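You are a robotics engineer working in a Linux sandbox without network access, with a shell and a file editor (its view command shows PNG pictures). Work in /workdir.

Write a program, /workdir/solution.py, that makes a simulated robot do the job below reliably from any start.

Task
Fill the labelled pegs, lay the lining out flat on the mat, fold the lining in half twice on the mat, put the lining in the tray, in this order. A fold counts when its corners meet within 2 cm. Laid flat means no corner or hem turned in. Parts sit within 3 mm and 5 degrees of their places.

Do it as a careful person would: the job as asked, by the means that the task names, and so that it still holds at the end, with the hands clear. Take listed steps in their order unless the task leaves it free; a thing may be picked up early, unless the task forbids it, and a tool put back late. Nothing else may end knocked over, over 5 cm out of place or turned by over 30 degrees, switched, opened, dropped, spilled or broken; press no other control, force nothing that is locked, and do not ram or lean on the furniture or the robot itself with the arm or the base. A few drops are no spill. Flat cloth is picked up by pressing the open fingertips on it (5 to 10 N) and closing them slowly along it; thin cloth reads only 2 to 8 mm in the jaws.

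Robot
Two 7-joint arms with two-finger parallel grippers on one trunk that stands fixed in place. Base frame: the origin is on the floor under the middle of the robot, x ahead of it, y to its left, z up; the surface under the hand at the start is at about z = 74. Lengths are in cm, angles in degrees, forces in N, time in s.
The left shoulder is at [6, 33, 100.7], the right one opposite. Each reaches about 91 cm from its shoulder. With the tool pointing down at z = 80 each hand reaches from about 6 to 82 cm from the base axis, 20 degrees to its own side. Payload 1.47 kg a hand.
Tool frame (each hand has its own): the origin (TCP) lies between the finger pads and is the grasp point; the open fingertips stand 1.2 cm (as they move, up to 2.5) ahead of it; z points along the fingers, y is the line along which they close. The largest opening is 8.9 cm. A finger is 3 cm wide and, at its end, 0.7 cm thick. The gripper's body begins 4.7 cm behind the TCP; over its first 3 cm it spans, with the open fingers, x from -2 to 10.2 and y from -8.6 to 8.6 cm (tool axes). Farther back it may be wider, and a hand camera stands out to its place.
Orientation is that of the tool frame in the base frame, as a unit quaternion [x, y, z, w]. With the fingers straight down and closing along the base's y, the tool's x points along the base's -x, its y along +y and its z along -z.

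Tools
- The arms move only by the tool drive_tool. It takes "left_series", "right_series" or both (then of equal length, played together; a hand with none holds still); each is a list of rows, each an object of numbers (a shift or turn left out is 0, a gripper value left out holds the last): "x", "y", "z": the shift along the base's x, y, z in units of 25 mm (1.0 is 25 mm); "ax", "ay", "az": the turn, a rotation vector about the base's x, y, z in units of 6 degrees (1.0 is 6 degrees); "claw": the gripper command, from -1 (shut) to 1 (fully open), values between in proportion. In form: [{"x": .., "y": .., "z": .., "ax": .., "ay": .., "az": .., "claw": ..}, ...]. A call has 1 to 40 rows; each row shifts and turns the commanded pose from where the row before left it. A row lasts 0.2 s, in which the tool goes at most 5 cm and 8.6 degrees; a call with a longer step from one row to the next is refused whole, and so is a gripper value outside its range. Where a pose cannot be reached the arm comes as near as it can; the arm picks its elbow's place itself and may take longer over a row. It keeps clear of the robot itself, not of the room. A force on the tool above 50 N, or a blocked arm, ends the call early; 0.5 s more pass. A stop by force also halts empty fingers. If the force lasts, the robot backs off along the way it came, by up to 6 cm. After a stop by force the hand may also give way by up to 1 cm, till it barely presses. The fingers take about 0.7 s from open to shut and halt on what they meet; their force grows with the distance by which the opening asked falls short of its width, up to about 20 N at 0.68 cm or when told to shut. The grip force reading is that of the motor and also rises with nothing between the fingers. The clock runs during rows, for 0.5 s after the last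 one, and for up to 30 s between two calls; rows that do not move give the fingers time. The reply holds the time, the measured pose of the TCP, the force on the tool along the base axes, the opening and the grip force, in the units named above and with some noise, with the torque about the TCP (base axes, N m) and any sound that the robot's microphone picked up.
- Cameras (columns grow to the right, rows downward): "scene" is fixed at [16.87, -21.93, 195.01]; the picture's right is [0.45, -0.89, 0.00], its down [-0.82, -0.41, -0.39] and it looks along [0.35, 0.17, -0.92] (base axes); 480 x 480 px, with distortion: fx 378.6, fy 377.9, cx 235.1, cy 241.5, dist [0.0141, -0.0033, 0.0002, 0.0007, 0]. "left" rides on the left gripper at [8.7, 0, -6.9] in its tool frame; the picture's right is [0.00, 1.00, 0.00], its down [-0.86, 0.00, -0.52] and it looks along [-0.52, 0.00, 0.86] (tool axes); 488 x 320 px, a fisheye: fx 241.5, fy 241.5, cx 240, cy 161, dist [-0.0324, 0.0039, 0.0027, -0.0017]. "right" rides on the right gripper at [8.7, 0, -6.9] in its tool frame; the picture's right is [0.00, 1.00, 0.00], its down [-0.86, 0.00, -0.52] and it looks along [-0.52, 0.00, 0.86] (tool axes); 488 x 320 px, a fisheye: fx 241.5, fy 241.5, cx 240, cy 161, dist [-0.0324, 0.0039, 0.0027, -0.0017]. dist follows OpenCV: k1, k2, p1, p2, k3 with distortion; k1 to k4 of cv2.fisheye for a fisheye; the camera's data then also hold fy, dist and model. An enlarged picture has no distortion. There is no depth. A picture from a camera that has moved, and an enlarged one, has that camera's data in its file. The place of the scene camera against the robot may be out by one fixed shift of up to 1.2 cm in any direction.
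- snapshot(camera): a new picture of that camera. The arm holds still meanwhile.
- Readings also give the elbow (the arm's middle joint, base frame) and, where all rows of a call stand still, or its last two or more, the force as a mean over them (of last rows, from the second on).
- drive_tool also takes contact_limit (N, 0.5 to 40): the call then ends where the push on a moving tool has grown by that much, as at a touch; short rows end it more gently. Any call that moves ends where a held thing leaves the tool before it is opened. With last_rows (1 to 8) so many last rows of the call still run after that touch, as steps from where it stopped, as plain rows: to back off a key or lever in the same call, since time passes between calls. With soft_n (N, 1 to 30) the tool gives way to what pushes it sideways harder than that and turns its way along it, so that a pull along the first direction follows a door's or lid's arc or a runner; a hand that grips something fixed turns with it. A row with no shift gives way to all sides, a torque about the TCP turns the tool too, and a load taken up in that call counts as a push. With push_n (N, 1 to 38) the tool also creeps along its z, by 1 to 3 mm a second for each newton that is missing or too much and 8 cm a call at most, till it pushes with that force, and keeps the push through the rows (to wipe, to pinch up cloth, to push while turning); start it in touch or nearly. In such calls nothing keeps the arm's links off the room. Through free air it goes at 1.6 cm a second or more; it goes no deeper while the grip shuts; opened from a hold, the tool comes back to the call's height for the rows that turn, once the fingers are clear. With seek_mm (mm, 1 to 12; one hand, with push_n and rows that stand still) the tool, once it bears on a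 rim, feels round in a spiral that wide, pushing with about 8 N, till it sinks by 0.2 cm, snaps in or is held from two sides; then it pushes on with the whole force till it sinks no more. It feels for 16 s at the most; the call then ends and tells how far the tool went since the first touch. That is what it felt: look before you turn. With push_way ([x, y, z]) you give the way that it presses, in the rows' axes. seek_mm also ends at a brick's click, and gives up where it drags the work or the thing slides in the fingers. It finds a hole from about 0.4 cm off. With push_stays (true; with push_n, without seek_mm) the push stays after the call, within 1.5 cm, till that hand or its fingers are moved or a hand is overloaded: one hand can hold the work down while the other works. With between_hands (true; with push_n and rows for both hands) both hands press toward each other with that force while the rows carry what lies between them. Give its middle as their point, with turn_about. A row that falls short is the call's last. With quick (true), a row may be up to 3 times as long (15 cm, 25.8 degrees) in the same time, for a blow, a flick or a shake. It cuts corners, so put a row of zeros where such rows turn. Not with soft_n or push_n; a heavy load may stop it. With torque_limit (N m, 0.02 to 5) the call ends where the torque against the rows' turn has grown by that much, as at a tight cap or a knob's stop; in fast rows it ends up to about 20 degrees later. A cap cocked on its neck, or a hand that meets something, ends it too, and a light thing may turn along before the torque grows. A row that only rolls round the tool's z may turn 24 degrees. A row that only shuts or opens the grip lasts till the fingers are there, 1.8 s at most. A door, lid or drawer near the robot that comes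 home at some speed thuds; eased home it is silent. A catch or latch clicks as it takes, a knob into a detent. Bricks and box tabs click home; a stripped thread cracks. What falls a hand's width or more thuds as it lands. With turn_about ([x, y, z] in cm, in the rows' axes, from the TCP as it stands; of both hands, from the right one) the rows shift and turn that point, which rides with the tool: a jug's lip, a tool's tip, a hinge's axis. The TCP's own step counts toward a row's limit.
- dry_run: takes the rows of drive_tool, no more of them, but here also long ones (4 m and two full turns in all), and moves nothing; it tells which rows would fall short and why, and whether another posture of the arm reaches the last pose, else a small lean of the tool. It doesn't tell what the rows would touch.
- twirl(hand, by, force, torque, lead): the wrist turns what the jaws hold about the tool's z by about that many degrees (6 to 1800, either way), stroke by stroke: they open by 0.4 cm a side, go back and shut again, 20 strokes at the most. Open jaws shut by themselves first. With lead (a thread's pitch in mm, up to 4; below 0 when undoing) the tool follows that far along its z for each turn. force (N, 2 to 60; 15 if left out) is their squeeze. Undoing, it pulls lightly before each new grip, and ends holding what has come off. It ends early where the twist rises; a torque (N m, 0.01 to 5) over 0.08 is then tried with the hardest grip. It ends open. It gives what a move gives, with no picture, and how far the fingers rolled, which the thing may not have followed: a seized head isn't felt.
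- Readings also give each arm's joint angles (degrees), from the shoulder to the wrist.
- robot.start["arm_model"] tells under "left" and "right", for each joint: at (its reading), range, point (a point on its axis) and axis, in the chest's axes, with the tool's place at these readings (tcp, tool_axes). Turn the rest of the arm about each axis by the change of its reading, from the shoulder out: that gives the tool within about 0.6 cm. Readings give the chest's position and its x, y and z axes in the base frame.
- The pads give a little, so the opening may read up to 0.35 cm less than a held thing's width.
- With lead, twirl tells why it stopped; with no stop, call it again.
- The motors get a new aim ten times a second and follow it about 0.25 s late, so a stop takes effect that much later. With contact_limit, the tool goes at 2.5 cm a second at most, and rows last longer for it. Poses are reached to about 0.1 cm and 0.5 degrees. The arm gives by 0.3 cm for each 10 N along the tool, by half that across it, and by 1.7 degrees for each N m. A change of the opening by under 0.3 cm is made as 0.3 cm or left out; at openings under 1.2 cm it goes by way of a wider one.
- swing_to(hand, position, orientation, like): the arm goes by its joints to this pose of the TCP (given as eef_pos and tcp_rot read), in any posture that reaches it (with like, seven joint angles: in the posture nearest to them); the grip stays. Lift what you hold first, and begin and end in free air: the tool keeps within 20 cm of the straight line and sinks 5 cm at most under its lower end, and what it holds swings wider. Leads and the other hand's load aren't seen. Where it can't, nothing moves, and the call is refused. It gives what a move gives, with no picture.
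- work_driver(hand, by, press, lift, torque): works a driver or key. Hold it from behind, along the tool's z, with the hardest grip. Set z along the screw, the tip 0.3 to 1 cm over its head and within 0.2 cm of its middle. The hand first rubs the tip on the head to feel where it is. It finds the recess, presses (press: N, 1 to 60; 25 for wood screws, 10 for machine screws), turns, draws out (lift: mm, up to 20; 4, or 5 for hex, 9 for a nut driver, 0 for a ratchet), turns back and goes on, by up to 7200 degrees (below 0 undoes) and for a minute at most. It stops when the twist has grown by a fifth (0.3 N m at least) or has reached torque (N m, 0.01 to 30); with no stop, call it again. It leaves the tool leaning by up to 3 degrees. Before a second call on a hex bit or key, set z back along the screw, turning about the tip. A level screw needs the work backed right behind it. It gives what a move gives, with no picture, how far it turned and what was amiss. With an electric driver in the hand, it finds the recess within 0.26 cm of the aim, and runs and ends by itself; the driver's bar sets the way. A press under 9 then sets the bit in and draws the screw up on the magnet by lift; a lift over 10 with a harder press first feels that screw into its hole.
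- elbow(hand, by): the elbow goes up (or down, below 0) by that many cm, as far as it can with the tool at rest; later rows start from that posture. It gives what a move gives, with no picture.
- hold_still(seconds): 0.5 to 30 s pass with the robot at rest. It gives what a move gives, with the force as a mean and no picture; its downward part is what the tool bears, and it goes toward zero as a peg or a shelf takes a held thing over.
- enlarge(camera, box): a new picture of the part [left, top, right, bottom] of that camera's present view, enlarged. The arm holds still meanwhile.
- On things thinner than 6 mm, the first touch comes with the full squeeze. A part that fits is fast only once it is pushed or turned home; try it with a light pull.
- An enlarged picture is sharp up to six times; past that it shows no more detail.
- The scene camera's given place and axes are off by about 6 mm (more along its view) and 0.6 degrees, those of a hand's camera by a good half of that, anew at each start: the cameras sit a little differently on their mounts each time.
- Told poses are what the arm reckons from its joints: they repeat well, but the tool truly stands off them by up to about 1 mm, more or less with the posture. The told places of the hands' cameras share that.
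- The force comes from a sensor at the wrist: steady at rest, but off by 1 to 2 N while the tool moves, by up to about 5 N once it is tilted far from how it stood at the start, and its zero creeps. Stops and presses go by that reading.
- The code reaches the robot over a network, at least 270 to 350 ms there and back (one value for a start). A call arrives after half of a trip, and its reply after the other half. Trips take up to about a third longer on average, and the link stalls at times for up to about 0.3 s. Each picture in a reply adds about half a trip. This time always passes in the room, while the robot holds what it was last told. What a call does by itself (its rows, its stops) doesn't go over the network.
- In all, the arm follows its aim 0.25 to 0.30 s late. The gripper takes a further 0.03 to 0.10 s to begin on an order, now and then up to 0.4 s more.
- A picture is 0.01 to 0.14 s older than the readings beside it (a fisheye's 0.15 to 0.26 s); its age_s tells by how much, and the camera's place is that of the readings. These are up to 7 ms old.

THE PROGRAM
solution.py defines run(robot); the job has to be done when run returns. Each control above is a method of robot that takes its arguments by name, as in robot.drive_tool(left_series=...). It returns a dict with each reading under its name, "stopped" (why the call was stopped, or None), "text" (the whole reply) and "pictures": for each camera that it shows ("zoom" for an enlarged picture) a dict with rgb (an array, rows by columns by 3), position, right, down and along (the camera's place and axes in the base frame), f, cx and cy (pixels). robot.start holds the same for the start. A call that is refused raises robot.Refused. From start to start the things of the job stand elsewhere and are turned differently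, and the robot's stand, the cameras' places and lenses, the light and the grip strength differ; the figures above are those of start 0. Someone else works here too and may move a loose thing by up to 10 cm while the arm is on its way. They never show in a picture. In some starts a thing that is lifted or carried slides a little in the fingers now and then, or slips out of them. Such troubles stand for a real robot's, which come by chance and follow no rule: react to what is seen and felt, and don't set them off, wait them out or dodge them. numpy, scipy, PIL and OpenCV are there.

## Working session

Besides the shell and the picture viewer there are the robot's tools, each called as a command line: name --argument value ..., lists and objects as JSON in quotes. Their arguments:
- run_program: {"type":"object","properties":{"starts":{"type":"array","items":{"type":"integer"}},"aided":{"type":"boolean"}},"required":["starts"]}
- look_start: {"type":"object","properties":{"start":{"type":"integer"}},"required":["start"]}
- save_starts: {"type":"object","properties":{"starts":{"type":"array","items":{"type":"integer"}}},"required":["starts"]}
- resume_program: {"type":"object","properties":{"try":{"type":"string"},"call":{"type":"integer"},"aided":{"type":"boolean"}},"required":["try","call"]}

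Start 0 reads:
time_s: 0.0
left_eef_pos: [48.25, 27.42, 100.23]
left_tcp_rot: [0.001, 1.0, 0.001, 0.001]
left_wrist_force: [0.0, 0.0, 0.0]
left_torque: [0.0, 0.0, 0.0]
left_grip_width: 8.88
left_finger_force: 0.1
left_joint angles: [74.4, -20.5, -59.2, 120.7, -18.7, 71.0, -157.0]
left_elbow: [8.2, 41.69, 129.09]
right_eef_pos: [45.69, -7.39, 103.41]
right_tcp_rot: [0.0, 1.0, 0.0, 0.0]
right_wrist_force: [0.0, 0.0, 0.0]
right_torque: [0.0, 0.0, 0.0]
right_grip_width: 8.88
right_finger_force: 0.1
right_joint angles: [28.8, -1.3, 4.0, 107.4, 0.1, 74.0, -147.2]
right_elbow: [9.81, -30.49, 130.07]
chest position: [-0.01, 0.0, 100.69]
chest axes: [[1.0, 0.0004, 0.0], [-0.0004, 1.0, 0.0], [0.0, 0.0, 1.0]]
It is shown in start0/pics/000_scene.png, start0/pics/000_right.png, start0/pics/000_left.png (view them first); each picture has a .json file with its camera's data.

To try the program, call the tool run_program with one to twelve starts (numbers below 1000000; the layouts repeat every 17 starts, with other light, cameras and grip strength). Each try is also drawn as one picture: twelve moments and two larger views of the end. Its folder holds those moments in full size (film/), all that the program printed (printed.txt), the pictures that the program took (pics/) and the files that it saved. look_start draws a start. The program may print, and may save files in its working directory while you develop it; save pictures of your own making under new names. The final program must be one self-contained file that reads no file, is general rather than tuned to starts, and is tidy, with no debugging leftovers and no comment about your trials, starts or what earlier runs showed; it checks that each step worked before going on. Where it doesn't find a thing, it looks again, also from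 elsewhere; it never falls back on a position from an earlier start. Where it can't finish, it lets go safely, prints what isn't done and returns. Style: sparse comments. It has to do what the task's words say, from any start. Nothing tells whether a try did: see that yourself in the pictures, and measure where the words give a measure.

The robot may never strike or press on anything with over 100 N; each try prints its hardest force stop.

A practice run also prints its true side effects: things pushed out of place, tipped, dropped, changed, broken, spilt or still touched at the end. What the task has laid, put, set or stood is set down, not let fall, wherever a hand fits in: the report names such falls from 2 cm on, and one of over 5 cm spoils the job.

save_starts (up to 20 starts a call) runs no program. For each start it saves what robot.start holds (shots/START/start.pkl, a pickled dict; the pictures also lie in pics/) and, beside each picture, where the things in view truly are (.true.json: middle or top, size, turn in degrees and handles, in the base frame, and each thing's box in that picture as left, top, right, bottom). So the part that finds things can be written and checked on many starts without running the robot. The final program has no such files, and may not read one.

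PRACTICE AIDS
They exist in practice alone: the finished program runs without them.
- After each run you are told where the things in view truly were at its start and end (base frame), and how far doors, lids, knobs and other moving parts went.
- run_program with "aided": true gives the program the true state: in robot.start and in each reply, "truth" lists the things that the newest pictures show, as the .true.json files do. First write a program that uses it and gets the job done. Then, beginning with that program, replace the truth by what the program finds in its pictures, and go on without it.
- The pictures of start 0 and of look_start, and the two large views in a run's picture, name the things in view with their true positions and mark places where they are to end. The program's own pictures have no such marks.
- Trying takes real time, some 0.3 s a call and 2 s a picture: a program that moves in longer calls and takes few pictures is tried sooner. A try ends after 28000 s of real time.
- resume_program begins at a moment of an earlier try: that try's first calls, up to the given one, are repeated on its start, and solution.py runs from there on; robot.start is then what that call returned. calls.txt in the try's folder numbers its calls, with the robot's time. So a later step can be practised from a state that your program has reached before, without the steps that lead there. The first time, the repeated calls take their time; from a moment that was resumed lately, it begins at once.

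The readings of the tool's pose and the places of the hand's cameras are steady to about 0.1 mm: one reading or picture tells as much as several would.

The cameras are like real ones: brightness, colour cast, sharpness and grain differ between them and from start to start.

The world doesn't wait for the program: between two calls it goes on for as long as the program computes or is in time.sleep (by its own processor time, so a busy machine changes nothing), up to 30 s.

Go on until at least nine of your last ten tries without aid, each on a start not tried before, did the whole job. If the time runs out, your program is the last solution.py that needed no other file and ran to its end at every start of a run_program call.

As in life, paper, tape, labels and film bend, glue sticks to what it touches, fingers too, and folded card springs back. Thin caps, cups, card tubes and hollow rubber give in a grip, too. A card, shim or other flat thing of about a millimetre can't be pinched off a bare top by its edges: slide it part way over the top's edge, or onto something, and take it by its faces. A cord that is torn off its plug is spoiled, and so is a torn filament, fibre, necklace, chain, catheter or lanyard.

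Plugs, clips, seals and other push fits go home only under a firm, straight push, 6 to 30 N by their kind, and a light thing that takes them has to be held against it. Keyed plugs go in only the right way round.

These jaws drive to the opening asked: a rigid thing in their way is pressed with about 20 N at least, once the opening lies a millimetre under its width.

```bash
cd /workdir; ls -laR . | head -50; cat start0/pics/*.json; nproc; free -g; python3 -c "import cv2, numpy, scipy; print(cv2.__version__, numpy.__version__, scipy.__version__)"
```

```text
.:
total 16
drwxr-xr-x  4 agent agent 4096 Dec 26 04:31 .
drwxr-xr-x 22 root  root  4096 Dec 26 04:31 ..
drwxr-xr-x  2 agent agent 4096 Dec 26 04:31 pics
drwxr-xr-x  3 agent agent 4096 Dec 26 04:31 start0

./pics:
total 8
drwxr-xr-x 2 agent agent 4096 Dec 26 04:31 .
drwxr-xr-x 4 agent agent 4096 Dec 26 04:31 ..

./start0:
total 12
drwxr-xr-x 3 agent agent 4096 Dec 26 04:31 .
drwxr-xr-x 4 agent agent 4096 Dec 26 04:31 ..
drwxr-xr-x 2 agent agent 4096 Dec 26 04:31 pics

./start0/pics:
total 808
drwxr-xr-x 2 agent agent   4096 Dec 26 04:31 .
drwxr-xr-x 3 agent agent   4096 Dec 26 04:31 ..
-rw-r--r-- 1 agent agent    270 Jan  1  1970 000_left.json
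-rw-r--r-- 1 agent agent 210717 Jan  1  1970 000_left.png
-rw-r--r-- 1 agent agent    268 Jan  1  1970 000_right.json
-rw-r--r-- 1 agent agent 236735 Jan  1  1970 000_right.png
-rw-r--r-- 1 agent agent    274 Jan  1  1970 000_scene.json
-rw-r--r-- 1 agent agent 354612 Jan  1  1970 000_scene.png
{"position": [39.41, 27.34, 107.12], "right": [0.0008, 1.0, 0.0023], "down": [0.8549, -0.0019, 0.5187], "along": [0.5187, 0.0015, -0.8549], "f": 241.5, "cx": 240.0, "cy": 161.0, "fy": 241.5, "dist": [-0.0324, 0.0039, 0.0027, -0.0017], "model": "fisheye", "age_s": 0.216}{"position": [36.96, -7.36, 110.41], "right": [-0.0002, 1.0, -0.0], "down": [0.8556, 0.0002, 0.5177], "along": [0.5177, 0.0001, -0.8556], "f": 241.5, "cx": 240.0, "cy": 161.0, "fy": 241.5, "dist": [-0.0324, 0.0039, 0.0027, -0.0017], "model": "fisheye", "age_s": 0.236}{"position": [16.87, -21.93, 195.01], "right": [0.4471, -0.8945, 0.0], "down": [-0.8241, -0.4118, -0.389], "along": [0.3479, 0.1739, -0.9212], "f": 378.6, "cx": 235.1, "cy": 241.5, "fy": 377.9, "dist": [0.0141, -0.0033, 0.0002, 0.0007, 0], "model": "radial", "age_s": 0.057}2
               total        used        free      shared  buff/cache   available
Mem:               3           0           3           0           0           3
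Swap:              0           0           0
4.12.0 2.3.5 1.16.1
```

View /workdir/start0/pics/000_scene.png

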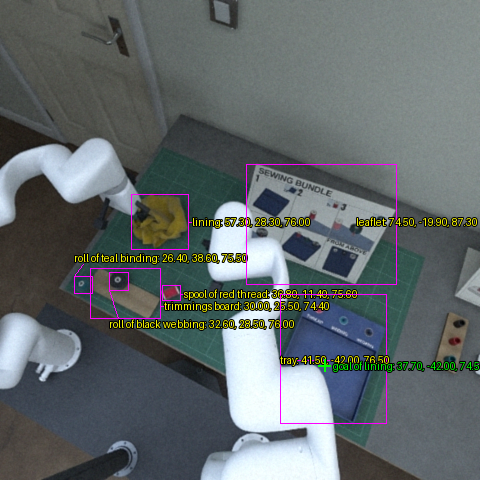

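View /workdir/start0/pics/000_right.png

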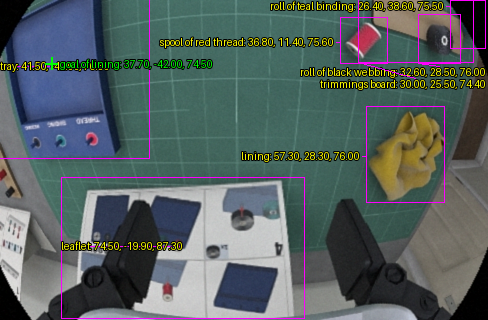

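View /workdir/start0/pics/000_left.png

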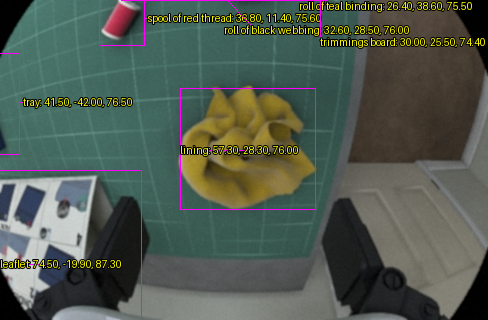

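save_starts --starts '[0,1,2,3,4,5,6,7,8,9,10,11,12,13,14,15,16]'

```text
shots/0: start.pkl, pics/000_scene.true.json, pics/000_right.true.json, pics/000_left.true.json
shots/1: start.pkl, pics/000_scene.true.json, pics/000_right.true.json, pics/000_left.true.json
shots/2: start.pkl, pics/000_scene.true.json, pics/000_right.true.json, pics/000_left.true.json
shots/3: start.pkl, pics/000_scene.true.json, pics/000_right.true.json, pics/000_left.true.json
shots/4: start.pkl, pics/000_scene.true.json, pics/000_right.true.json, pics/000_left.true.json
shots/5: start.pkl, pics/000_scene.true.json, pics/000_right.true.json, pics/000_left.true.json
shots/6: start.pkl, pics/000_scene.true.json, pics/000_right.true.json, pics/000_left.true.json
shots/7: start.pkl, pics/000_scene.true.json, pics/000_right.true.json, pics/000_left.true.json
shots/8: start.pkl, pics/000_scene.true.json, pics/000_right.true.json, pics/000_left.true.json
shots/9: start.pkl, pics/000_scene.true.json, pics/000_right.true.json, pics/000_left.true.json
shots/10: start.pkl, pics/000_scene.true.json, pics/000_right.true.json, pics/000_left.true.json
shots/11: start.pkl, pics/000_scene.true.json, pics/000_right.true.json, pics/000_left.true.json
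shots/12: start.pkl, pics/000_scene.true.json, pics/000_right.true.json, pics/000_left.true.json
shots/13: start.pkl, pics/000_scene.true.json, pics/000_right.true.json, pics/000_left.true.json
shots/14: start.pkl, pics/000_scene.true.json, pics/000_right.true.json, pics/000_left.true.json
shots/15: start.pkl, pics/000_scene.true.json, pics/000_right.true.json, pics/000_left.true.json
shots/16: start.pkl, pics/000_scene.true.json, pics/000_right.true.json, pics/000_left.true.json
```

```bash
cd /workdir; ls shots/0 shots/0/pics; cat shots/0/pics/000_scene.true.json; echo; python3 -c "
import pickle
d=pickle.load(open('shots/0/start.pkl','rb'))
for k,v in d.items():
    if k=='pictures':
        for c,p in v.items(): print(c,{a:(b if a!='rgb' else b.shape) for a,b in p.items()})
    else: print(k,repr(v))
"
```

```text
shots/0:
pics
start.pkl

shots/0/pics:
000_left.json
000_left.png
000_left.true.json
000_right.json
000_right.png
000_right.true.json
000_scene.json
000_scene.png
000_scene.true.json
{"time_s": 0.0, "things": [{"name": "spool of red thread", "centre": [36.8, 11.4, 75.6], "size": [3.4, 3.4, 5.0], "yaw": 52.0, "tilt": 90, "foot_top_z": [73.2, 78.0], "box": [162, 285, 180, 300]}, {"name": "roll of teal binding", "centre": [26.4, 38.6, 75.5], "size": [5.2, 5.2, 2.0], "yaw": -125.0, "tilt": 13, "foot_top_z": [73.8, 77.3], "box": [74, 276, 92, 293]}, {"name": "roll of black webbing", "centre": [32.6, 28.5, 76.0], "size": [5.6, 5.6, 2.5], "yaw": 158.0, "tilt": 0, "foot_top_z": [74.8, 77.3], "box": [109, 272, 128, 290]}, {"name": "lining", "centre": [57.3, 28.3, 76.0], "corners": [[47.8, 29.0, 74.9], [59.6, 18.2, 75.8], [69.0, 27.7, 74.5], [61.6, 40.4, 74.1]], "top_z": 80.7, "own_corners": [[54.2, 32.3, 74.1], [47.8, 23.9, 75.5], [66.3, 27.6, 74.1], [61.6, 40.4,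 74.1]], "lies_open": 0.24, "box": [131, 194, 188, 249]}, {"name": "mat", "top": [54.5, -8.0, 74.0], "size": [104.0, 64.0], "yaw": -90.0}, {"name": "tray", "top": [37.7, -42.0, 74.5], "size": [24.0, 21.3], "yaw": -90.0}, {"name": "trimmings board", "centre": [30.0, 25.5, 74.4], "size": [24.0, 7.5, 0.8], "yaw": -90.0, "tilt": 0, "foot_top_z": [74.0, 74.8], "box": [90, 268, 160, 318]}, {"name": "leaflet", "centre": [74.5, -19.9, 87.3], "size": [42.0, 19.3, 26.5], "yaw": -85.0, "tilt": 0, "foot_top_z": [74.0, 100.5], "box": [246, 164, 396, 284]}, {"name": "tray", "centre": [41.5, -42.0, 76.5], "size": [25.0, 30.0, 5.0], "yaw": -90.0, "tilt": 0, "foot_top_z": [74.0, 79.0], "box": [280, 294, 386, 423]}]}
stopped None
text 'time_s: 0.0\nleft_eef_pos: [48.25, 27.42, 100.23]\nleft_tcp_rot: [0.001, 1.0, 0.001, 0.001]\nleft_wrist_force: [0.0, 0.0, 0.0]\nleft_torque: [0.0, 0.0, 0.0]\nleft_grip_width: 8.88\nleft_finger_force: 0.1\nleft_joint angles: [74.4, -20.5, -59.2, 120.7, -18.7, 71.0, -157.0]\nleft_elbow: [8.2, 41.69, 129.09]\nright_eef_pos: [45.69, -7.39, 103.41]\nright_tcp_rot: [0.0, 1.0, 0.0, 0.0]\nright_wrist_force: [0.0, 0.0, 0.0]\nright_torque: [0.0, 0.0, 0.0]\nright_grip_width: 8.88\nright_finger_force: 0.1\nright_joint angles: [28.8, -1.3, 4.0, 107.4, 0.1, 74.0, -147.2]\nright_elbow: [9.81, -30.49, 130.07]\nchest position: [-0.01, 0.0, 100.69]\nchest axes: [[1.0, 0.0004, 0.0], [-0.0004, 1.0, 0.0], [0.0, 0.0, 1.0]]'
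time_s 0.0
left_eef_pos [48.25, 27.42, 100.23]
left_tcp_rot [0.001, 1.0, 0.001, 0.001]
left_wrist_force [0.0, 0.0, 0.0]
left_torque [0.0, 0.0, 0.0]
left_grip_width 8.88
left_finger_force 0.1
left_joint angles [74.4, -20.5, -59.2, 120.7, -18.7, 71.0, -157.0]
left_elbow [8.2, 41.69, 129.09]
right_eef_pos [45.69, -7.39, 103.41]
right_tcp_rot [0.0, 1.0, 0.0, 0.0]
right_wrist_force [0.0, 0.0, 0.0]
right_torque [0.0, 0.0, 0.0]
right_grip_width 8.88
right_finger_force 0.1
right_joint angles [28.8, -1.3, 4.0, 107.4, 0.1, 74.0, -147.2]
right_elbow [9.81, -30.49, 130.07]
chest position [-0.01, 0.0, 100.69]
chest axes [[1.0, 0.0004, 0.0], [-0.0004, 1.0, 0.0], [0.0, 0.0, 1.0]]
scene {'position': array([ 16.87, -21.93, 195.01]), 'right': array([ 0.4471, -0.8945,  0.    ]), 'down': array([-0.8241, -0.4118, -0.389 ]), 'along': array([ 0.3479,  0.1739, -0.9212]), 'f': 378.6, 'cx': 235.1, 'cy': 241.5, 'fy': 377.9, 'dist': array([ 0.0141, -0.0033,  0.0002,  0.0007,  0.    ]), 'model': 'radial', 'age_s': 0.057, 'rgb': (480, 480, 3)}
right {'position': array([ 36.96,  -7.36, 110.41]), 'right': array([-2.e-04,  1.e+00, -0.e+00]), 'down': array([8.556e-01, 2.000e-04, 5.177e-01]), 'along': array([ 5.177e-01,  1.000e-04, -8.556e-01]), 'f': 241.5, 'cx': 240.0, 'cy': 161.0, 'fy': 241.5, 'dist': array([-0.0324,  0.0039,  0.0027, -0.0017]), 'model': 'fisheye', 'age_s': 0.236, 'rgb': (320, 488, 3)}
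left {'position': array([ 39.41,  27.34, 107.12]), 'right': array([8.0e-04, 1.0e+00, 2.3e-03]), 'down': array([ 0.8549, -0.0019,  0.5187]), 'along': array([ 0.5187,  0.0015, -0.8549]), 'f': 241.5, 'cx': 240.0, 'cy': 161.0, 'fy': 241.5, 'dist': array([-0.0324,  0.0039,  0.0027, -0.0017]), 'model': 'fisheye', 'age_s': 0.216, 'rgb': (320, 488, 3)}
arm_model {'left': {'at': [74.38, -20.47, -59.24, 120.71, -18.66, 71.03, -157.01], 'range': [[-175.0, 175.0], [-116.0, 118.0], [-175.0, 175.0], [-3.0, 181.0], [-175.0, 175.0], [-95.0, 178.0], [-175.0, 175.0]], 'point': [[6.0, 33.0, 0.0], [6.0, 33.0, 0.0], [3.24, 42.87, 27.45], [8.26, 41.66, 28.39], [41.24, 30.33, 24.22], [41.24, 30.33, 24.22], [48.24, 27.37, 14.52]], 'axis': [[0.0, 0.0, -1.0], [0.9631, 0.2692, 0.0], [0.0942, -0.3369, -0.9368], [0.2758, 0.913, -0.3006], [-0.8705, 0.3699, 0.3247], [0.3918, 0.9201, 0.0022], [-0.0012, -0.0019, 1.0]], 'slides': [False, False, False, False, False, False, False], 'tcp': [48.26, 27.4, -0.46], 'tool_axes': [[-1.0, 0.0013, -0.0012], [0.0013, 1.0, 0.0019], [0.0012, 0.0019, -1.0]]}, 'right': {'at': [28.78, -1.34, 3.99, 107.36, 0.08, 73.99, -147.25], 'range': [[-175.0, 175.0], [-116.0, 118.0], [-175.0, 175.0], [-3.0, 181.0], [-175.0, 175.0], [-95.0, 178.0], [-175.0, 175.0]], 'point': [[6.0, -33.0, 0.0], [6.0, -33.0, 0.0], [5.4, -33.33, 29.29], [9.81, -30.49, 29.41], [39.29, -11.51, 27.41], [39.29, -11.51, 27.41], [45.68, -7.41, 17.7]], 'axis': [[0.0, 0.0, 1.0], [-0.4814, 0.8765, 0.0], [-0.0205, -0.0112, 0.9997], [-0.5413, 0.8408, -0.0016], [0.8084, 0.5199, -0.2761], [-0.541, 0.841, -0.0002], [-0.0001, -0.0003, -1.0]], 'slides': [False, False, False, False, False, False, False], 'tcp': [45.68, -7.41, 2.72], 'tool_axes': [[-1.0, 0.0001, 0.0001], [0.0001, 1.0, -0.0003], [-0.0001, -0.0003, -1.0]]}}
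```

```bash
cd /workdir; mkdir -p tmp; python3 -c "
import cv2,numpy as np
ims=[cv2.imread(f'shots/{i}/pics/000_scene.png') for i in range(17)]
for k in range(3):
    s=ims[k*6:k*6+6]
    while len(s)<6: s.append(np.zeros_like(ims[0]))
    cv2.imwrite(f'tmp/m{k}.png',np.vstack([np.hstack(s[:3]),np.hstack(s[3:])]))
"
```

```text
(no output)
```

View /workdir/tmp/m0.png

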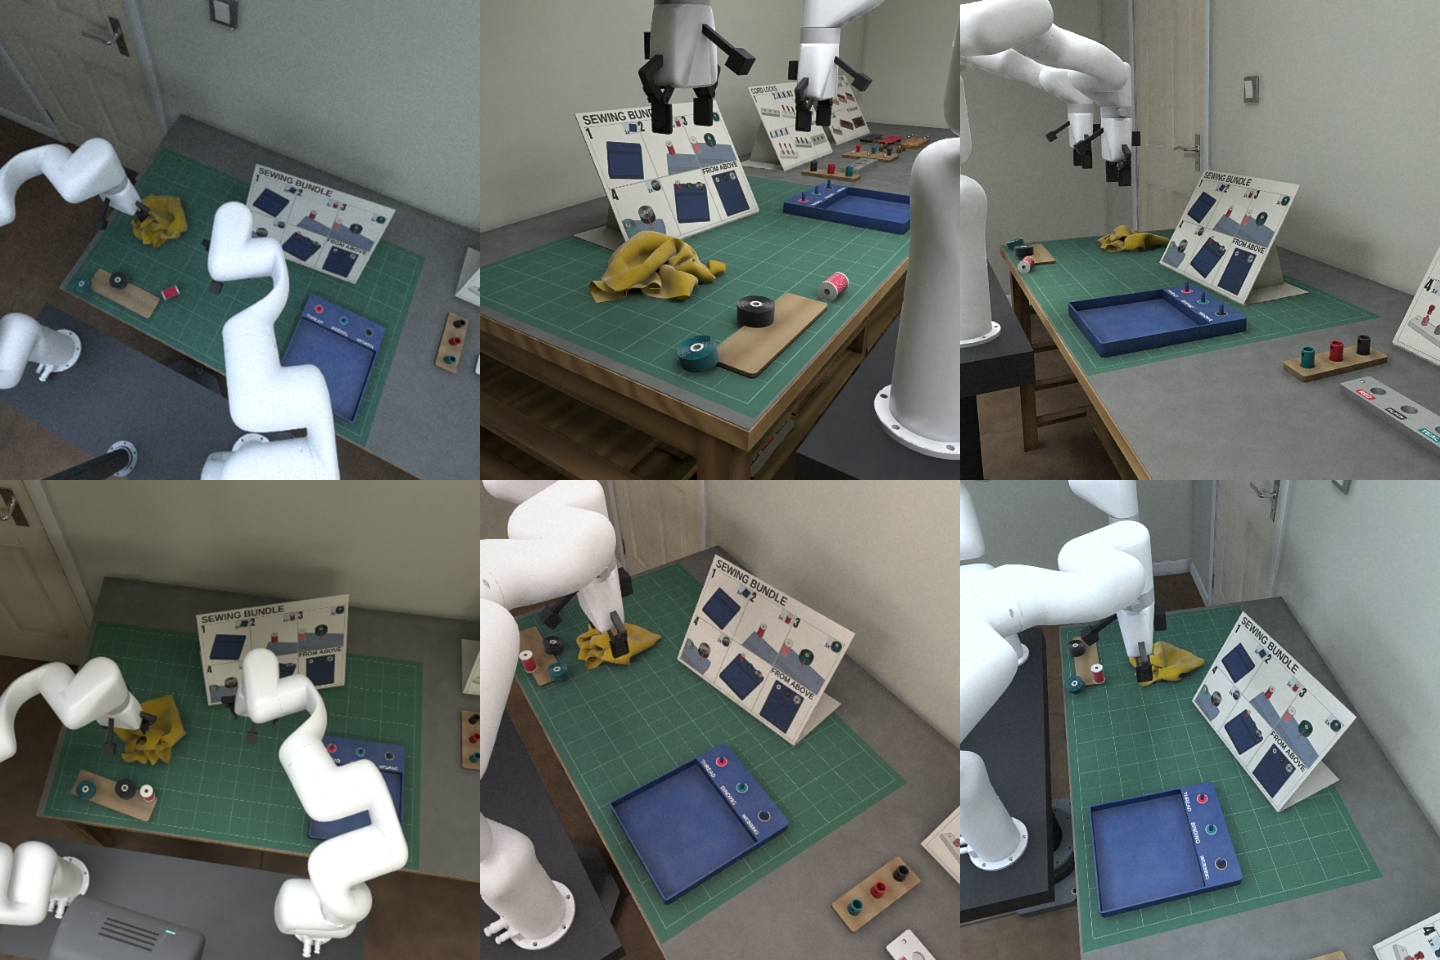

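View /workdir/tmp/m1.png

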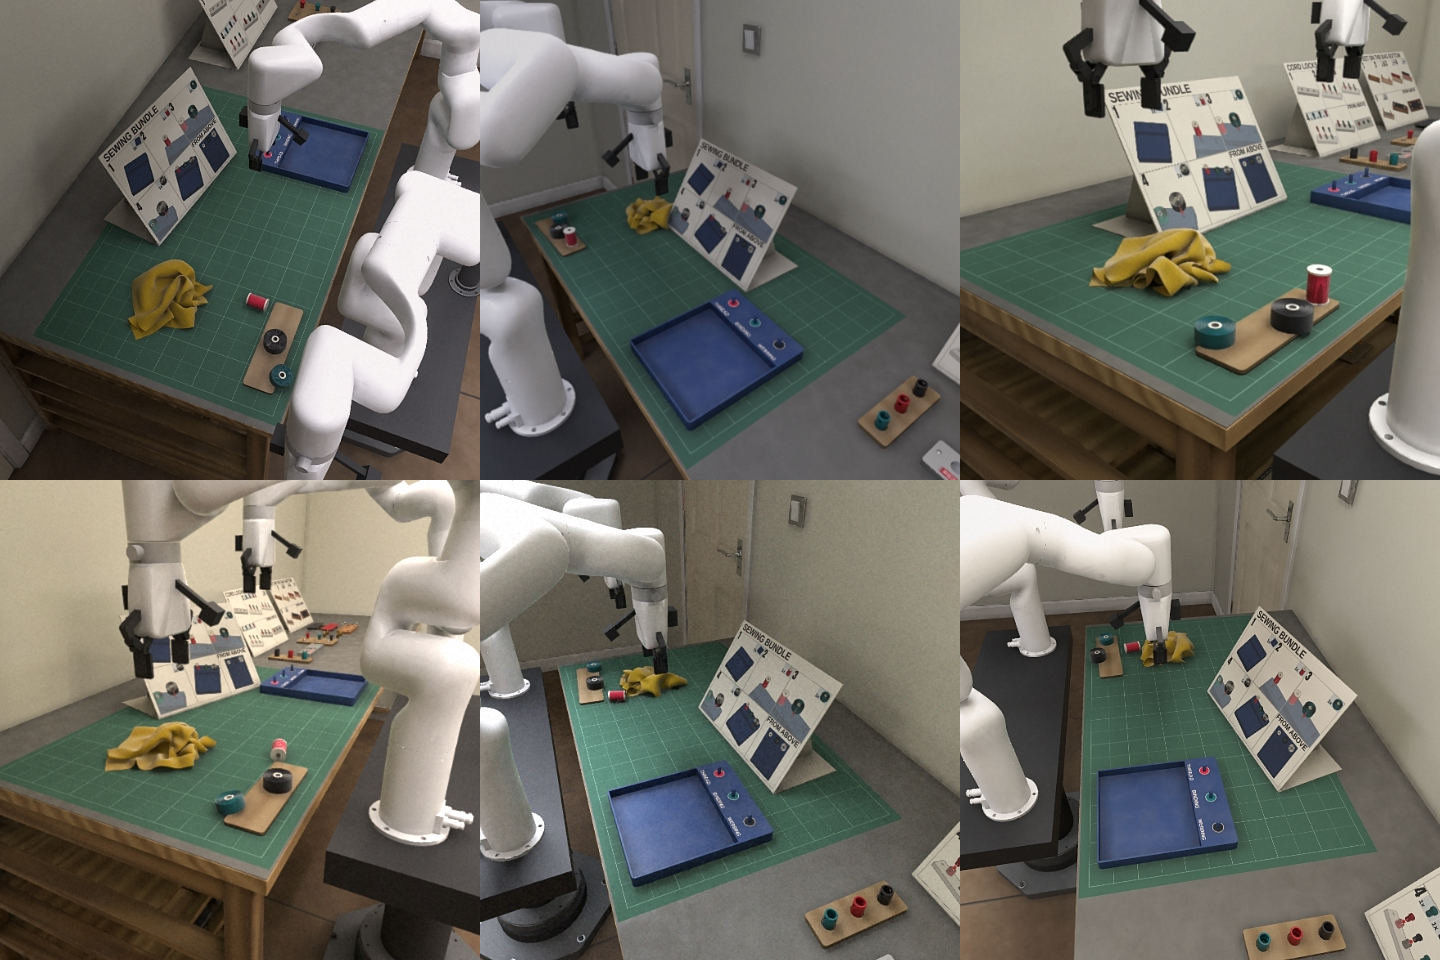

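View /workdir/tmp/m2.png

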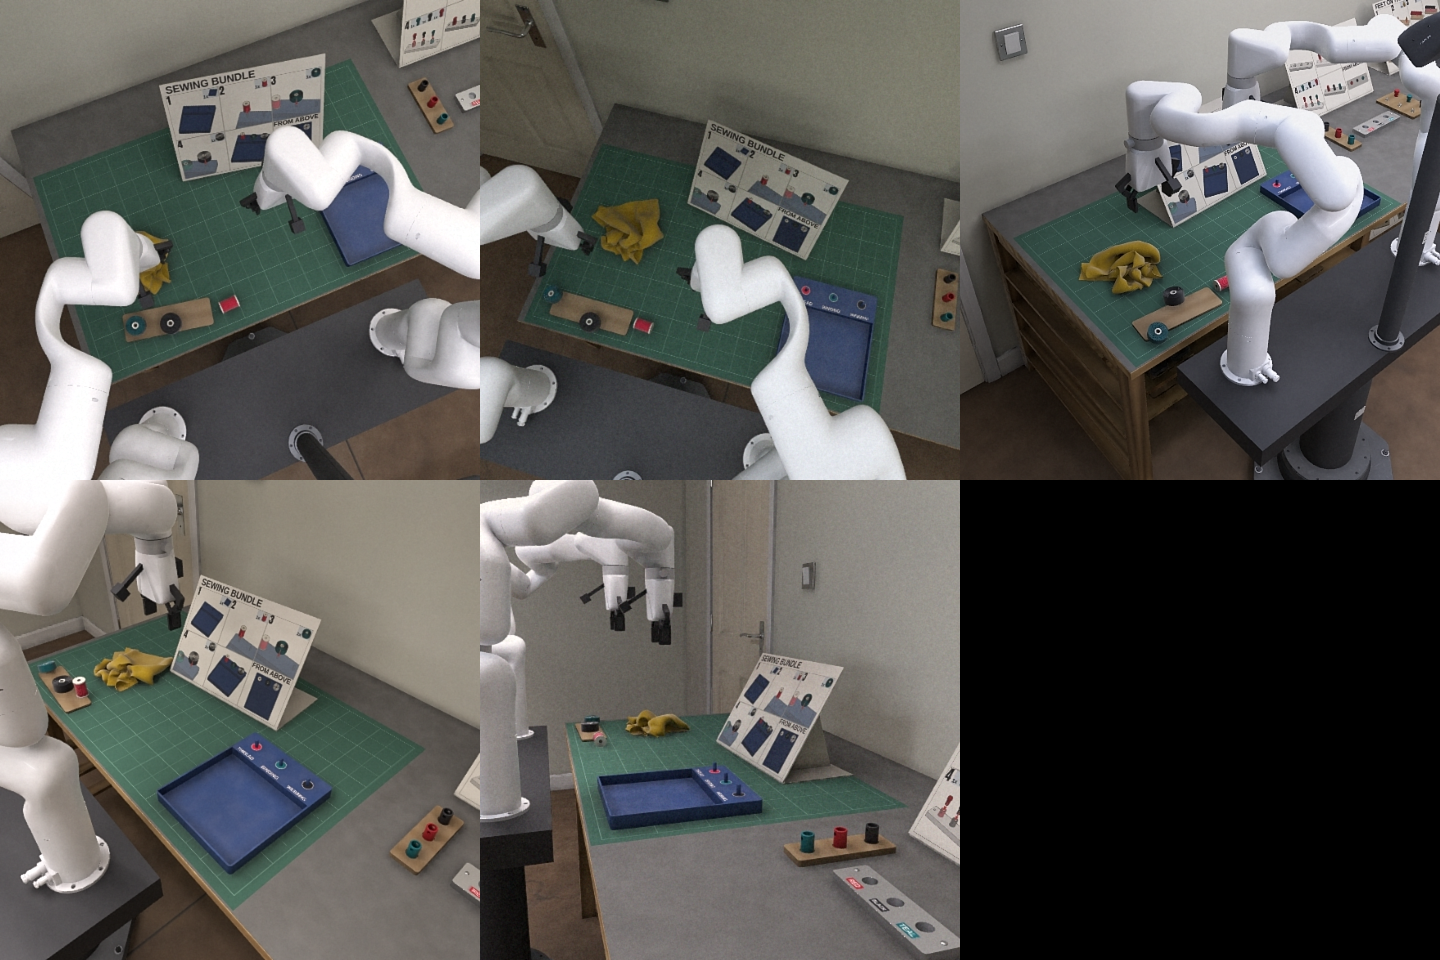

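```bash
cd /workdir; python3 -c "
import json,pickle
for i in range(17):
    d=json.load(open(f'shots/{i}/pics/000_scene.true.json'))
    s=pickle.load(open(f'shots/{i}/start.pkl','rb'))
    print('==',i,s['left_eef_pos'],s['right_eef_pos'],s['chest position'],s['pictures']['scene']['position'])
    for t in d['things']:
        print('  ',t['name'],*[f'{v}' for k,v in t.items() if k not in('name','box','corners','own_corners')])
"
```

```text
== 0 [48.25, 27.42, 100.23] [45.69, -7.39, 103.41] [-0.01, 0.0, 100.69] [ 16.87 -21.93 195.01]
   spool of red thread [36.8, 11.4, 75.6] [3.4, 3.4, 5.0] 52.0 90 [73.2, 78.0]
   roll of teal binding [26.4, 38.6, 75.5] [5.2, 5.2, 2.0] -125.0 13 [73.8, 77.3]
   roll of black webbing [32.6, 28.5, 76.0] [5.6, 5.6, 2.5] 158.0 0 [74.8, 77.3]
   lining [57.3, 28.3, 76.0] 80.7 0.24
   mat [54.5, -8.0, 74.0] [104.0, 64.0] -90.0
   tray [37.7, -42.0, 74.5] [24.0, 21.3] -90.0
   trimmings board [30.0, 25.5, 74.4] [24.0, 7.5, 0.8] -90.0 0 [74.0, 74.8]
   leaflet [74.5, -19.9, 87.3] [42.0, 19.3, 26.5] -85.0 0 [74.0, 100.5]
   tray [41.5, -42.0, 76.5] [25.0, 30.0, 5.0] -90.0 0 [74.0, 79.0]
== 1 [45.66, 25.58, 103.31] [43.65, -15.47, 98.88] [0.0, 0.01, 100.7] [ -1.12  89.44 113.01]
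   spool of red thread [27.6, 8.7, 75.6] [3.4, 3.4, 5.0] -1.0 90 [73.6, 77.7]
   roll of teal binding [34.1, 38.4, 75.5] [5.2, 5.2, 2.0] -111.0 13 [73.8, 77.2]
   roll of black webbing [33.4, 24.6, 76.0] [5.6, 5.6, 2.5] -105.0 0 [74.8, 77.3]
   lining [55.8, 19.5, 75.9] 80.5 0.25
   mat [54.5, -8.0, 74.0] [104.0, 64.0] -90.0
   tray [37.7, -42.0, 74.5] [24.0, 21.3] -90.0
   trimmings board [30.0, 25.5, 74.4] [24.0, 7.5, 0.8] -90.0 0 [74.0, 74.8]
   leaflet [73.4, -6.7, 87.3] [42.0, 19.3, 26.5] -97.0 0 [74.0, 100.5]
   tray [41.5, -42.0, 76.5] [25.0, 30.0, 5.0] -90.0 0 [74.0, 79.0]
== 2 [45.98, 27.09, 101.33] [45.4, -9.11, 100.19] [0.01, -0.01, 100.71] [   0.59 -144.78  115.91]
   spool of red thread [24.6, 10.0, 75.6] [3.4, 3.4, 5.0] 156.0 90 [73.2, 78.0]
   roll of teal binding [26.1, 38.2, 75.6] [5.2, 5.2, 2.0] -152.0 15 [73.7, 77.6]
   roll of black webbing [26.6, 25.4, 76.0] [5.6, 5.6, 2.5] -176.0 0 [74.8, 77.3]
   lining [59.5, 25.7, 76.0] 81.2 0.28
   mat [54.5, -8.0, 74.0] [104.0, 64.0] -90.0
   tray [37.7, -42.0, 74.5] [24.0, 21.3] -90.0
   trimmings board [30.1, 26.4, 74.4] [24.0, 7.5, 0.8] -91.0 0 [74.0, 74.8]
   leaflet [71.2, -19.8, 87.3] [42.0, 19.3, 26.5] -86.0 0 [74.0, 100.5]
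   tray [41.5, -42.0, 76.5] [25.0, 30.0, 5.0] -90.0 0 [74.0, 79.0]
== 3 [41.89, 19.74, 102.38] [50.35, -11.18, 99.26] [-0.01, 0.01, 100.7] [ -3.74 -13.7  225.41]
   spool of red thread [31.9, 15.8, 77.3] [3.4, 3.4, 5.0] -26.0 0 [74.8, 79.8]
   roll of teal binding [30.7, 33.3, 75.8] [5.2, 5.2, 2.0] 163.0 0 [74.8, 76.8]
   roll of black webbing [32.5, 22.4, 76.0] [5.6, 5.6, 2.5] -97.0 0 [74.8, 77.3]
   lining [49.7, 19.2, 76.0] 81.5 0.28
   mat [54.5, -8.0, 74.0] [104.0, 64.0] -90.0
   tray [37.7, -42.0, 74.5] [24.0, 21.3] -90.0
   trimmings board [30.6, 25.6, 74.4] [24.0, 7.5, 0.8] -102.0 0 [74.0, 74.8]
   leaflet [77.5, -13.3, 87.3] [42.0, 19.3, 26.5] -72.0 0 [74.0, 100.5]
   tray [41.5, -42.0, 76.5] [25.0, 30.0, 5.0] -90.0 0 [74.0, 79.0]
== 4 [43.49, 29.43, 99.05] [38.72, -5.97, 108.17] [-0.01, -0.01, 100.72] [ 18.18 -75.18 168.95]
   spool of red thread [26.7, 31.0, 77.3] [3.4, 3.4, 5.0] 154.0 0 [74.8, 79.8]
   roll of teal binding [32.2, 24.8, 75.8] [5.2, 5.2, 2.0] 177.0 0 [74.8, 76.8]
   roll of black webbing [35.0, 35.3, 75.8] [5.6, 5.6, 2.5] -101.0 12 [73.9, 77.7]
   lining [48.8, 28.2, 76.0] 81.8 0.27
   mat [54.5, 2.0, 74.0] [104.0, 64.0] -90.0
   tray [37.7, -32.0, 74.5] [24.0, 21.3] -90.0
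   trimmings board [30.0, 35.5, 74.4] [24.0, 7.5, 0.8] -90.0 0 [74.0, 74.8]
   tray [41.5, -32.0, 76.5] [25.0, 30.0, 5.0] -90.0 0 [74.0, 79.0]
   leaflet [75.9, -5.5, 87.3] [42.0, 19.3, 26.5] -78.0 0 [74.0, 100.5]
== 5 [46.82, 25.72, 101.44] [43.48, -15.86, 106.54] [0.0, 0.01, 100.7] [ 37.13 -87.47 167.86]
   spool of red thread [33.0, 14.8, 77.3] [3.4, 3.4, 5.0] -70.0 0 [74.8, 79.8]
   roll of teal binding [26.0, 13.3, 75.6] [5.2, 5.2, 2.0] -110.0 15 [73.8, 77.5]
   roll of black webbing [27.3, 29.9, 76.0] [5.6, 5.6, 2.5] -117.0 0 [74.8, 77.3]
   lining [52.3, 17.8, 76.0] 81.5 0.26
   mat [54.5, -8.0, 74.0] [104.0, 64.0] -90.0
   tray [37.7, -42.0, 74.5] [24.0, 21.3] -90.0
   trimmings board [30.0, 25.5, 74.4] [24.0, 7.5, 0.8] -90.0 0 [74.0, 74.8]
   leaflet [73.4, -17.4, 87.3] [42.0, 19.3, 26.5] -74.0 0 [74.0, 100.5]
   tray [41.5, -42.0, 76.5] [25.0, 30.0, 5.0] -90.0 0 [74.0, 79.0]
== 6 [13.76, 72.3, 107.78] [46.22, 1.03, 102.13] [-0.0, -0.01, 100.7] [ 12.57 104.47 206.6 ]
   spool of red thread [37.8, 26.0, 75.7] [3.4, 3.4, 5.0] -92.0 90 [73.3, 78.1]
   roll of teal binding [25.8, 43.0, 75.7] [5.2, 5.2, 2.0] 131.0 17 [73.7, 77.7]
   roll of black webbing [30.0, 35.1, 76.0] [5.6, 5.6, 2.5] -90.0 0 [74.8, 77.3]
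   lining [58.8, 32.3, 75.9] 81.0 0.25
   mat [54.5, 2.0, 74.0] [104.0, 64.0] -90.0
   tray [37.7, -32.0, 74.5] [24.0, 21.3] -90.0
   leaflet [75.5, -4.3, 87.3] [42.0, 19.3, 26.5] -99.0 0 [74.0, 100.5]
   tray [41.5, -32.0, 76.5] [25.0, 30.0, 5.0] -90.0 0 [74.0, 79.0]
== 7 [38.48, 25.75, 109.74] [44.93, -11.08, 103.07] [0.01, -0.0, 100.71] [  4.29 -93.84 146.46]
   spool of red thread [30.4, 17.8, 77.3] [3.4, 3.4, 5.0] -140.0 0 [74.8, 79.8]
   roll of teal binding [32.0, 33.5, 75.8] [5.2, 5.2, 2.0] 10.0 0 [74.8, 76.8]
   roll of black webbing [29.0, 25.2, 76.0] [5.6, 5.6, 2.5] -87.0 0 [74.8, 77.3]
   lining [58.3, 17.6, 76.2] 81.5 0.26
   mat [54.5, -8.0, 74.0] [104.0, 64.0] -90.0
   tray [37.7, -42.0, 74.5] [24.0, 21.3] -90.0
   leaflet [69.2, -9.2, 87.3] [42.0, 19.3, 26.5] -90.0 0 [74.0, 100.5]
   trimmings board [29.0, 25.6, 74.4] [24.0, 7.5, 0.8] -87.0 0 [74.0, 74.8]
   tray [41.5, -42.0, 76.5] [25.0, 30.0, 5.0] -90.0 0 [74.0, 79.0]
== 8 [49.12, 33.42, 102.58] [44.13, -14.02, 103.81] [0.0, 0.02, 100.7] [ -7.47  86.22 111.67]
   spool of red thread [29.0, 15.7, 77.3] [3.4, 3.4, 5.0] -22.0 0 [74.8, 79.8]
   roll of teal binding [33.2, 33.9, 75.8] [5.2, 5.2, 2.0] -131.0 0 [74.8, 76.8]
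   roll of black webbing [28.1, 24.0, 76.0] [5.6, 5.6, 2.5] -95.0 0 [74.8, 77.3]
   lining [53.4, 21.0, 75.9] 81.1 0.26
   mat [54.5, -8.0, 74.0] [104.0, 64.0] -90.0
   tray [37.7, -42.0, 74.5] [24.0, 21.3] -90.0
   leaflet [70.5, -6.9, 87.3] [42.0, 19.3, 26.5] -89.0 0 [74.0, 100.5]
   trimmings board [30.0, 25.5, 74.4] [24.0, 7.5, 0.8] -90.0 0 [74.0, 74.8]
   tray [41.5, -42.0, 76.5] [25.0, 30.0, 5.0] -90.0 0 [74.0, 79.0]
== 9 [44.84, 45.77, 100.46] [49.64, -1.95, 108.43] [0.01, -0.02, 100.72] [  5.39 100.09 116.31]
   spool of red thread [34.4, 19.8, 75.6] [3.4, 3.4, 5.0] 18.0 90 [73.6, 77.7]
   roll of teal binding [34.5, 43.0, 75.6] [5.2, 5.2, 2.0] -114.0 15 [73.8, 77.5]
   roll of black webbing [29.5, 33.0, 76.0] [5.6, 5.6, 2.5] 20.0 0 [74.8, 77.3]
   lining [58.5, 28.3, 75.7] 80.6 0.3
   mat [54.5, 2.0, 74.0] [104.0, 64.0] -90.0
   tray [37.7, -32.0, 74.5] [24.0, 21.3] -90.0
   trimmings board [30.0, 35.5, 74.4] [24.0, 7.5, 0.8] -90.0 0 [74.0, 74.8]
   leaflet [74.2, -9.4, 87.3] [42.0, 19.3, 26.5] -108.0 0 [74.0, 100.5]
   tray [41.5, -32.0, 76.5] [25.0, 30.0, 5.0] -90.0 0 [74.0, 79.0]
== 10 [44.26, 29.92, 100.79] [43.5, -15.84, 100.77] [-0.02, 0.0, 100.71] [  21.97 -102.67  143.41]
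   spool of red thread [37.6, 13.3, 75.6] [3.4, 3.4, 5.0] -107.0 90 [73.2, 78.0]
   roll of teal binding [34.0, 36.0, 75.8] [5.2, 5.2, 2.0] 70.0 0 [74.8, 76.8]
   roll of black webbing [32.4, 23.6, 76.0] [5.6, 5.6, 2.5] 143.0 0 [74.8, 77.3]
   lining [48.5, 19.6, 76.2] 81.4 0.24
   mat [54.5, -8.0, 74.0] [104.0, 64.0] -90.0
   tray [37.7, -42.0, 74.5] [24.0, 21.3] -90.0
   trimmings board [30.7, 26.1, 74.4] [24.0, 7.5, 0.8] -95.0 0 [74.0, 74.8]
   leaflet [71.0, -21.0, 87.3] [42.0, 19.3, 26.5] -86.0 0 [74.0, 100.5]
   tray [41.5, -42.0, 76.5] [25.0, 30.0, 5.0] -90.0 0 [74.0, 79.0]
== 11 [37.1, 27.61, 109.78] [44.62, -12.18, 99.5] [-0.0, -0.02, 100.72] [ 37.82 -98.96 157.61]
   spool of red thread [38.5, 25.6, 75.6] [3.4, 3.4, 5.0] 101.0 90 [73.2, 78.0]
   roll of teal binding [29.8, 31.9, 75.8] [5.2, 5.2, 2.0] -87.0 0 [74.8, 76.8]
   roll of black webbing [26.8, 21.8, 76.0] [5.6, 5.6, 2.5] -31.0 0 [74.8, 77.3]
   lining [50.6, 23.6, 75.8] 80.3 0.23
   mat [54.5, -8.0, 74.0] [104.0, 64.0] -90.0
   tray [37.7, -42.0, 74.5] [24.0, 21.3] -90.0
   leaflet [74.2, -18.7, 87.3] [42.0, 19.3, 26.5] -76.0 0 [74.0, 100.5]
   trimmings board [30.3, 23.4, 74.4] [24.0, 7.5, 0.8] -87.0 0 [74.0, 74.8]
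   tray [41.5, -42.0, 76.5] [25.0, 30.0, 5.0] -90.0 0 [74.0, 79.0]
== 12 [41.75, 19.95, 102.45] [44.31, -13.34, 102.0] [-0.0, -0.01, 100.69] [ 15.84   6.79 198.06]
   spool of red thread [29.5, 4.7, 75.6] [3.4, 3.4, 5.0] 2.0 90 [73.6, 77.7]
   roll of teal binding [33.7, 29.8, 75.8] [5.2, 5.2, 2.0] -101.0 0 [74.8, 76.8]
   roll of black webbing [30.6, 21.0, 76.0] [5.6, 5.6, 2.5] 17.0 0 [74.8, 77.3]
   lining [49.5, 23.9, 76.2] 80.9 0.22
   mat [54.5, -8.0, 74.0] [104.0, 64.0] -90.0
   tray [37.7, -42.0, 74.5] [24.0, 21.3] -90.0
   trimmings board [32.2, 21.5, 74.4] [24.0, 7.5, 0.8] -101.0 0 [74.0, 74.8]
   leaflet [73.7, -18.9, 87.3] [42.0, 19.3, 26.5] -101.0 0 [74.0, 100.5]
   tray [41.5, -42.0, 76.5] [25.0, 30.0, 5.0] -90.0 0 [74.0, 79.0]
== 13 [39.1, 24.72, 109.58] [37.7, -10.41, 108.76] [0.0, -0.0, 100.69] [ 14.64 -16.15 197.6 ]
   spool of red thread [30.3, 9.3, 75.7] [3.4, 3.4, 5.0] -4.0 90 [73.6, 77.9]
   roll of teal binding [31.9, 38.2, 75.7] [5.2, 5.2, 2.0] -138.0 16 [73.7, 77.6]
   roll of black webbing [27.0, 24.3, 76.0] [5.6, 5.6, 2.5] -170.0 0 [74.8, 77.3]
   lining [56.9, 23.5, 75.8] 81.3 0.27
   mat [54.5, -8.0, 74.0] [104.0, 64.0] -90.0
   tray [37.7, -42.0, 74.5] [24.0, 21.3] -90.0
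   trimmings board [30.0, 25.5, 74.4] [24.0, 7.5, 0.8] -90.0 0 [74.0, 74.8]
== 14 [36.06, 37.62, 109.75] [46.28, 0.28, 108.03] [-0.02, -0.01, 100.69] [-65.76 106.25 198.7 ]
   spool of red thread [30.0, 19.1, 75.7] [3.4, 3.4, 5.0] -6.0 90 [73.5, 77.9]
   roll of teal binding [26.8, 44.1, 75.8] [5.2, 5.2, 2.0] 109.0 18 [73.7, 77.8]
   roll of black webbing [34.5, 32.9, 75.8] [5.6, 5.6, 2.5] 172.0 13 [74.0, 77.7]
   lining [52.2, 35.7, 75.8] 80.2 0.23
   mat [54.5, 2.0, 74.0] [104.0, 64.0] -90.0
   tray [37.7, -32.0, 74.5] [24.0, 21.3] -90.0
   leaflet [70.0, -6.6, 87.3] [42.0, 19.3, 26.5] -87.0 0 [74.0, 100.5]
   trimmings board [29.9, 35.2, 74.4] [24.0, 7.5, 0.8] -96.0 0 [74.0, 74.8]
== 15 [38.15, 26.19, 106.41] [45.38, -9.14, 104.46] [-0.01, 0.01, 100.69] [ -3.69 -89.78 149.74]
   spool of red thread [31.8, 16.5, 77.3] [3.4, 3.4, 5.0] 153.0 0 [74.8, 79.8]
   roll of teal binding [29.7, 35.9, 75.7] [5.2, 5.2, 2.0] -109.0 18 [73.8, 77.7]
   roll of black webbing [29.2, 23.2, 76.0] [5.6, 5.6, 2.5] -95.0 0 [74.8, 77.3]
   lining [48.3, 18.8, 75.9] 81.4 0.29
   mat [54.5, -8.0, 74.0] [104.0, 64.0] -90.0
   tray [37.7, -42.0, 74.5] [24.0, 21.3] -90.0
   leaflet [70.0, -8.8, 87.3] [42.0, 19.3, 26.5] -84.0 0 [74.0, 100.5]
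   trimmings board [29.2, 23.6, 74.4] [24.0, 7.5, 0.8] -95.0 0 [74.0, 74.8]
   tray [41.5, -42.0, 76.5] [25.0, 30.0, 5.0] -90.0 0 [74.0, 79.0]
== 16 [38.64, 25.47, 108.05] [46.23, -2.29, 105.78] [-0.01, 0.0, 100.7] [  16.12 -144.91  114.11]
   spool of red thread [30.9, 14.9, 75.6] [3.4, 3.4, 5.0] -179.0 90 [73.6, 77.7]
   roll of teal binding [31.2, 43.5, 75.8] [5.2, 5.2, 2.0] 135.0 0 [74.8, 76.8]
   roll of black webbing [29.5, 31.3, 76.0] [5.6, 5.6, 2.5] -88.0 0 [74.8, 77.3]
   lining [49.6, 28.8, 76.0] 81.3 0.24
   mat [54.5, -3.0, 74.0] [104.0, 64.0] -90.0
   tray [37.7, -37.0, 74.5] [24.0, 21.3] -90.0
   trimmings board [29.5, 31.7, 74.4] [24.0, 7.5, 0.8] -88.0 0 [74.0, 74.8]
   leaflet [75.5, -12.8, 87.3] [42.0, 19.3, 26.5] -86.0 0 [74.0, 100.5]
```

```bash
mkdir -p /workdir/dev && cd /workdir/dev && cat > base0.py <<'EOF'
import numpy as np, cv2, pickle, time
from scipy.spatial.transform import Rotation as Rot
np.set_printoptions(precision=2, suppress=True, linewidth=150)
DOWN = np.diag([-1.0, 1.0, -1.0])
def rz(d): return Rot.from_euler('z', d, degrees=True).as_matrix()
def ry(d): return Rot.from_euler('y', d, degrees=True).as_matrix()
def rx(d): return Rot.from_euler('x', d, degrees=True).as_matrix()
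def tool(yaw=0, pitch=0, roll=0):
    # pitch>0: fingers lean toward the heading's front
    return rz(yaw) @ ry(-pitch) @ rx(roll) @ DOWN
class Bot:
    def __init__(s, robot):
        s.r = robot; s.last = robot.start; s.n = 0
    def call(s, name, **kw):
        out = getattr(s.r, name)(**kw)
        if 'left_eef_pos' in out: s.last = out
        if out.get('stopped'): print('STOP', out['stopped'])
        return out
    def pos(s, h): return np.array(s.last[h + '_eef_pos'], float)
    def rot(s, h): return Rot.from_quat(s.last[h + '_tcp_rot']).as_matrix()
    def rows(s, plan, step=4.5, turn=8.0):
        cur = {h: (s.pos(h), s.rot(h)) for h in plan[0]}
        out = {h: [] for h in cur}
        for wp in plan:
            d = {}
            n = 1
            for h in cur:
                p, R, c = (list(wp.get(h, (None,))) + [None, None])[:3]
                p = cur[h][0] if p is None else np.array(p, float)
                R = cur[h][1] if R is None else R
                v = Rot.from_matrix(R @ cur[h][1].T).as_rotvec(degrees=True)
                d[h] = (p - cur[h][0], v, c)
                n = max(n, int(np.ceil(np.linalg.norm(d[h][0]) / step)), int(np.ceil(np.linalg.norm(v) / turn)))
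                cur[h] = (p, R)
            for h, (dp, v, c) in d.items():
                for i in range(n):
                    r = dict(zip(('x', 'y', 'z', 'ax', 'ay', 'az'), map(float, np.r_[dp / n / 2.5, v / n / 6])))
                    if c is not None: r['claw'] = float(c)
                    out[h].append(r)
        return out
    def move(s, *plan, step=4.5, turn=8.0, **kw):
        rows = s.rows(plan, step, turn)
        n = len(next(iter(rows.values())))
        for i in range(0, n, 40):
            out = s.call('drive_tool', **{h + '_series': r[i:i + 40] for h, r in rows.items()}, **kw)
            if out['stopped']: break
        return out
    def save(s, name, obj):
        pickle.dump(obj, open(name + '.pkl', 'wb'))
    def snap(s, cam):
        return s.call('snapshot', camera=cam)['pictures'][cam]
    def zoom(s, cam, box):
        return s.call('enlarge', camera=cam, box=[float(b) for b in box])['pictures']['zoom']
EOF
cat > e1.py <<'EOF'
def run(robot):
    b = Bot(robot)
    t=time.time()
    o = b.move({'right': ([42, -20, 102], tool(0, 15)), 'left': ([36,22,88], tool(0,-25))})
    print(o['text']); print(o.keys(), o['pictures'].keys(), time.time()-t)
    p = b.snap('right')
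    z = b.zoom('right', [90, 40, 390, 320])
    print({k:(v if k!='rgb' else v.shape) for k,v in z.items()})
    p = b.snap('left')
    z = b.zoom('left', [160, 60, 320, 220])
    print({k:(v if k!='rgb' else v.shape) for k,v in z.items()})
    o = b.move({'right': ([48, -42, 90], tool(0, 0))})
    print(o['text'])
    p = b.snap('right')
    z = b.zoom('right', [130, 80, 350, 240])
    print({k:(v if k!='rgb' else v.shape) for k,v in z.items()})
    o = b.call('dry_run', right_series=b.rows([{'right':([32,25,80],tool(0))}],step=20)['right'])
    print(o)
    print(o.get('truth'))
EOF
cat base0.py e1.py > ../solution.py
```

```text
(no output)
```

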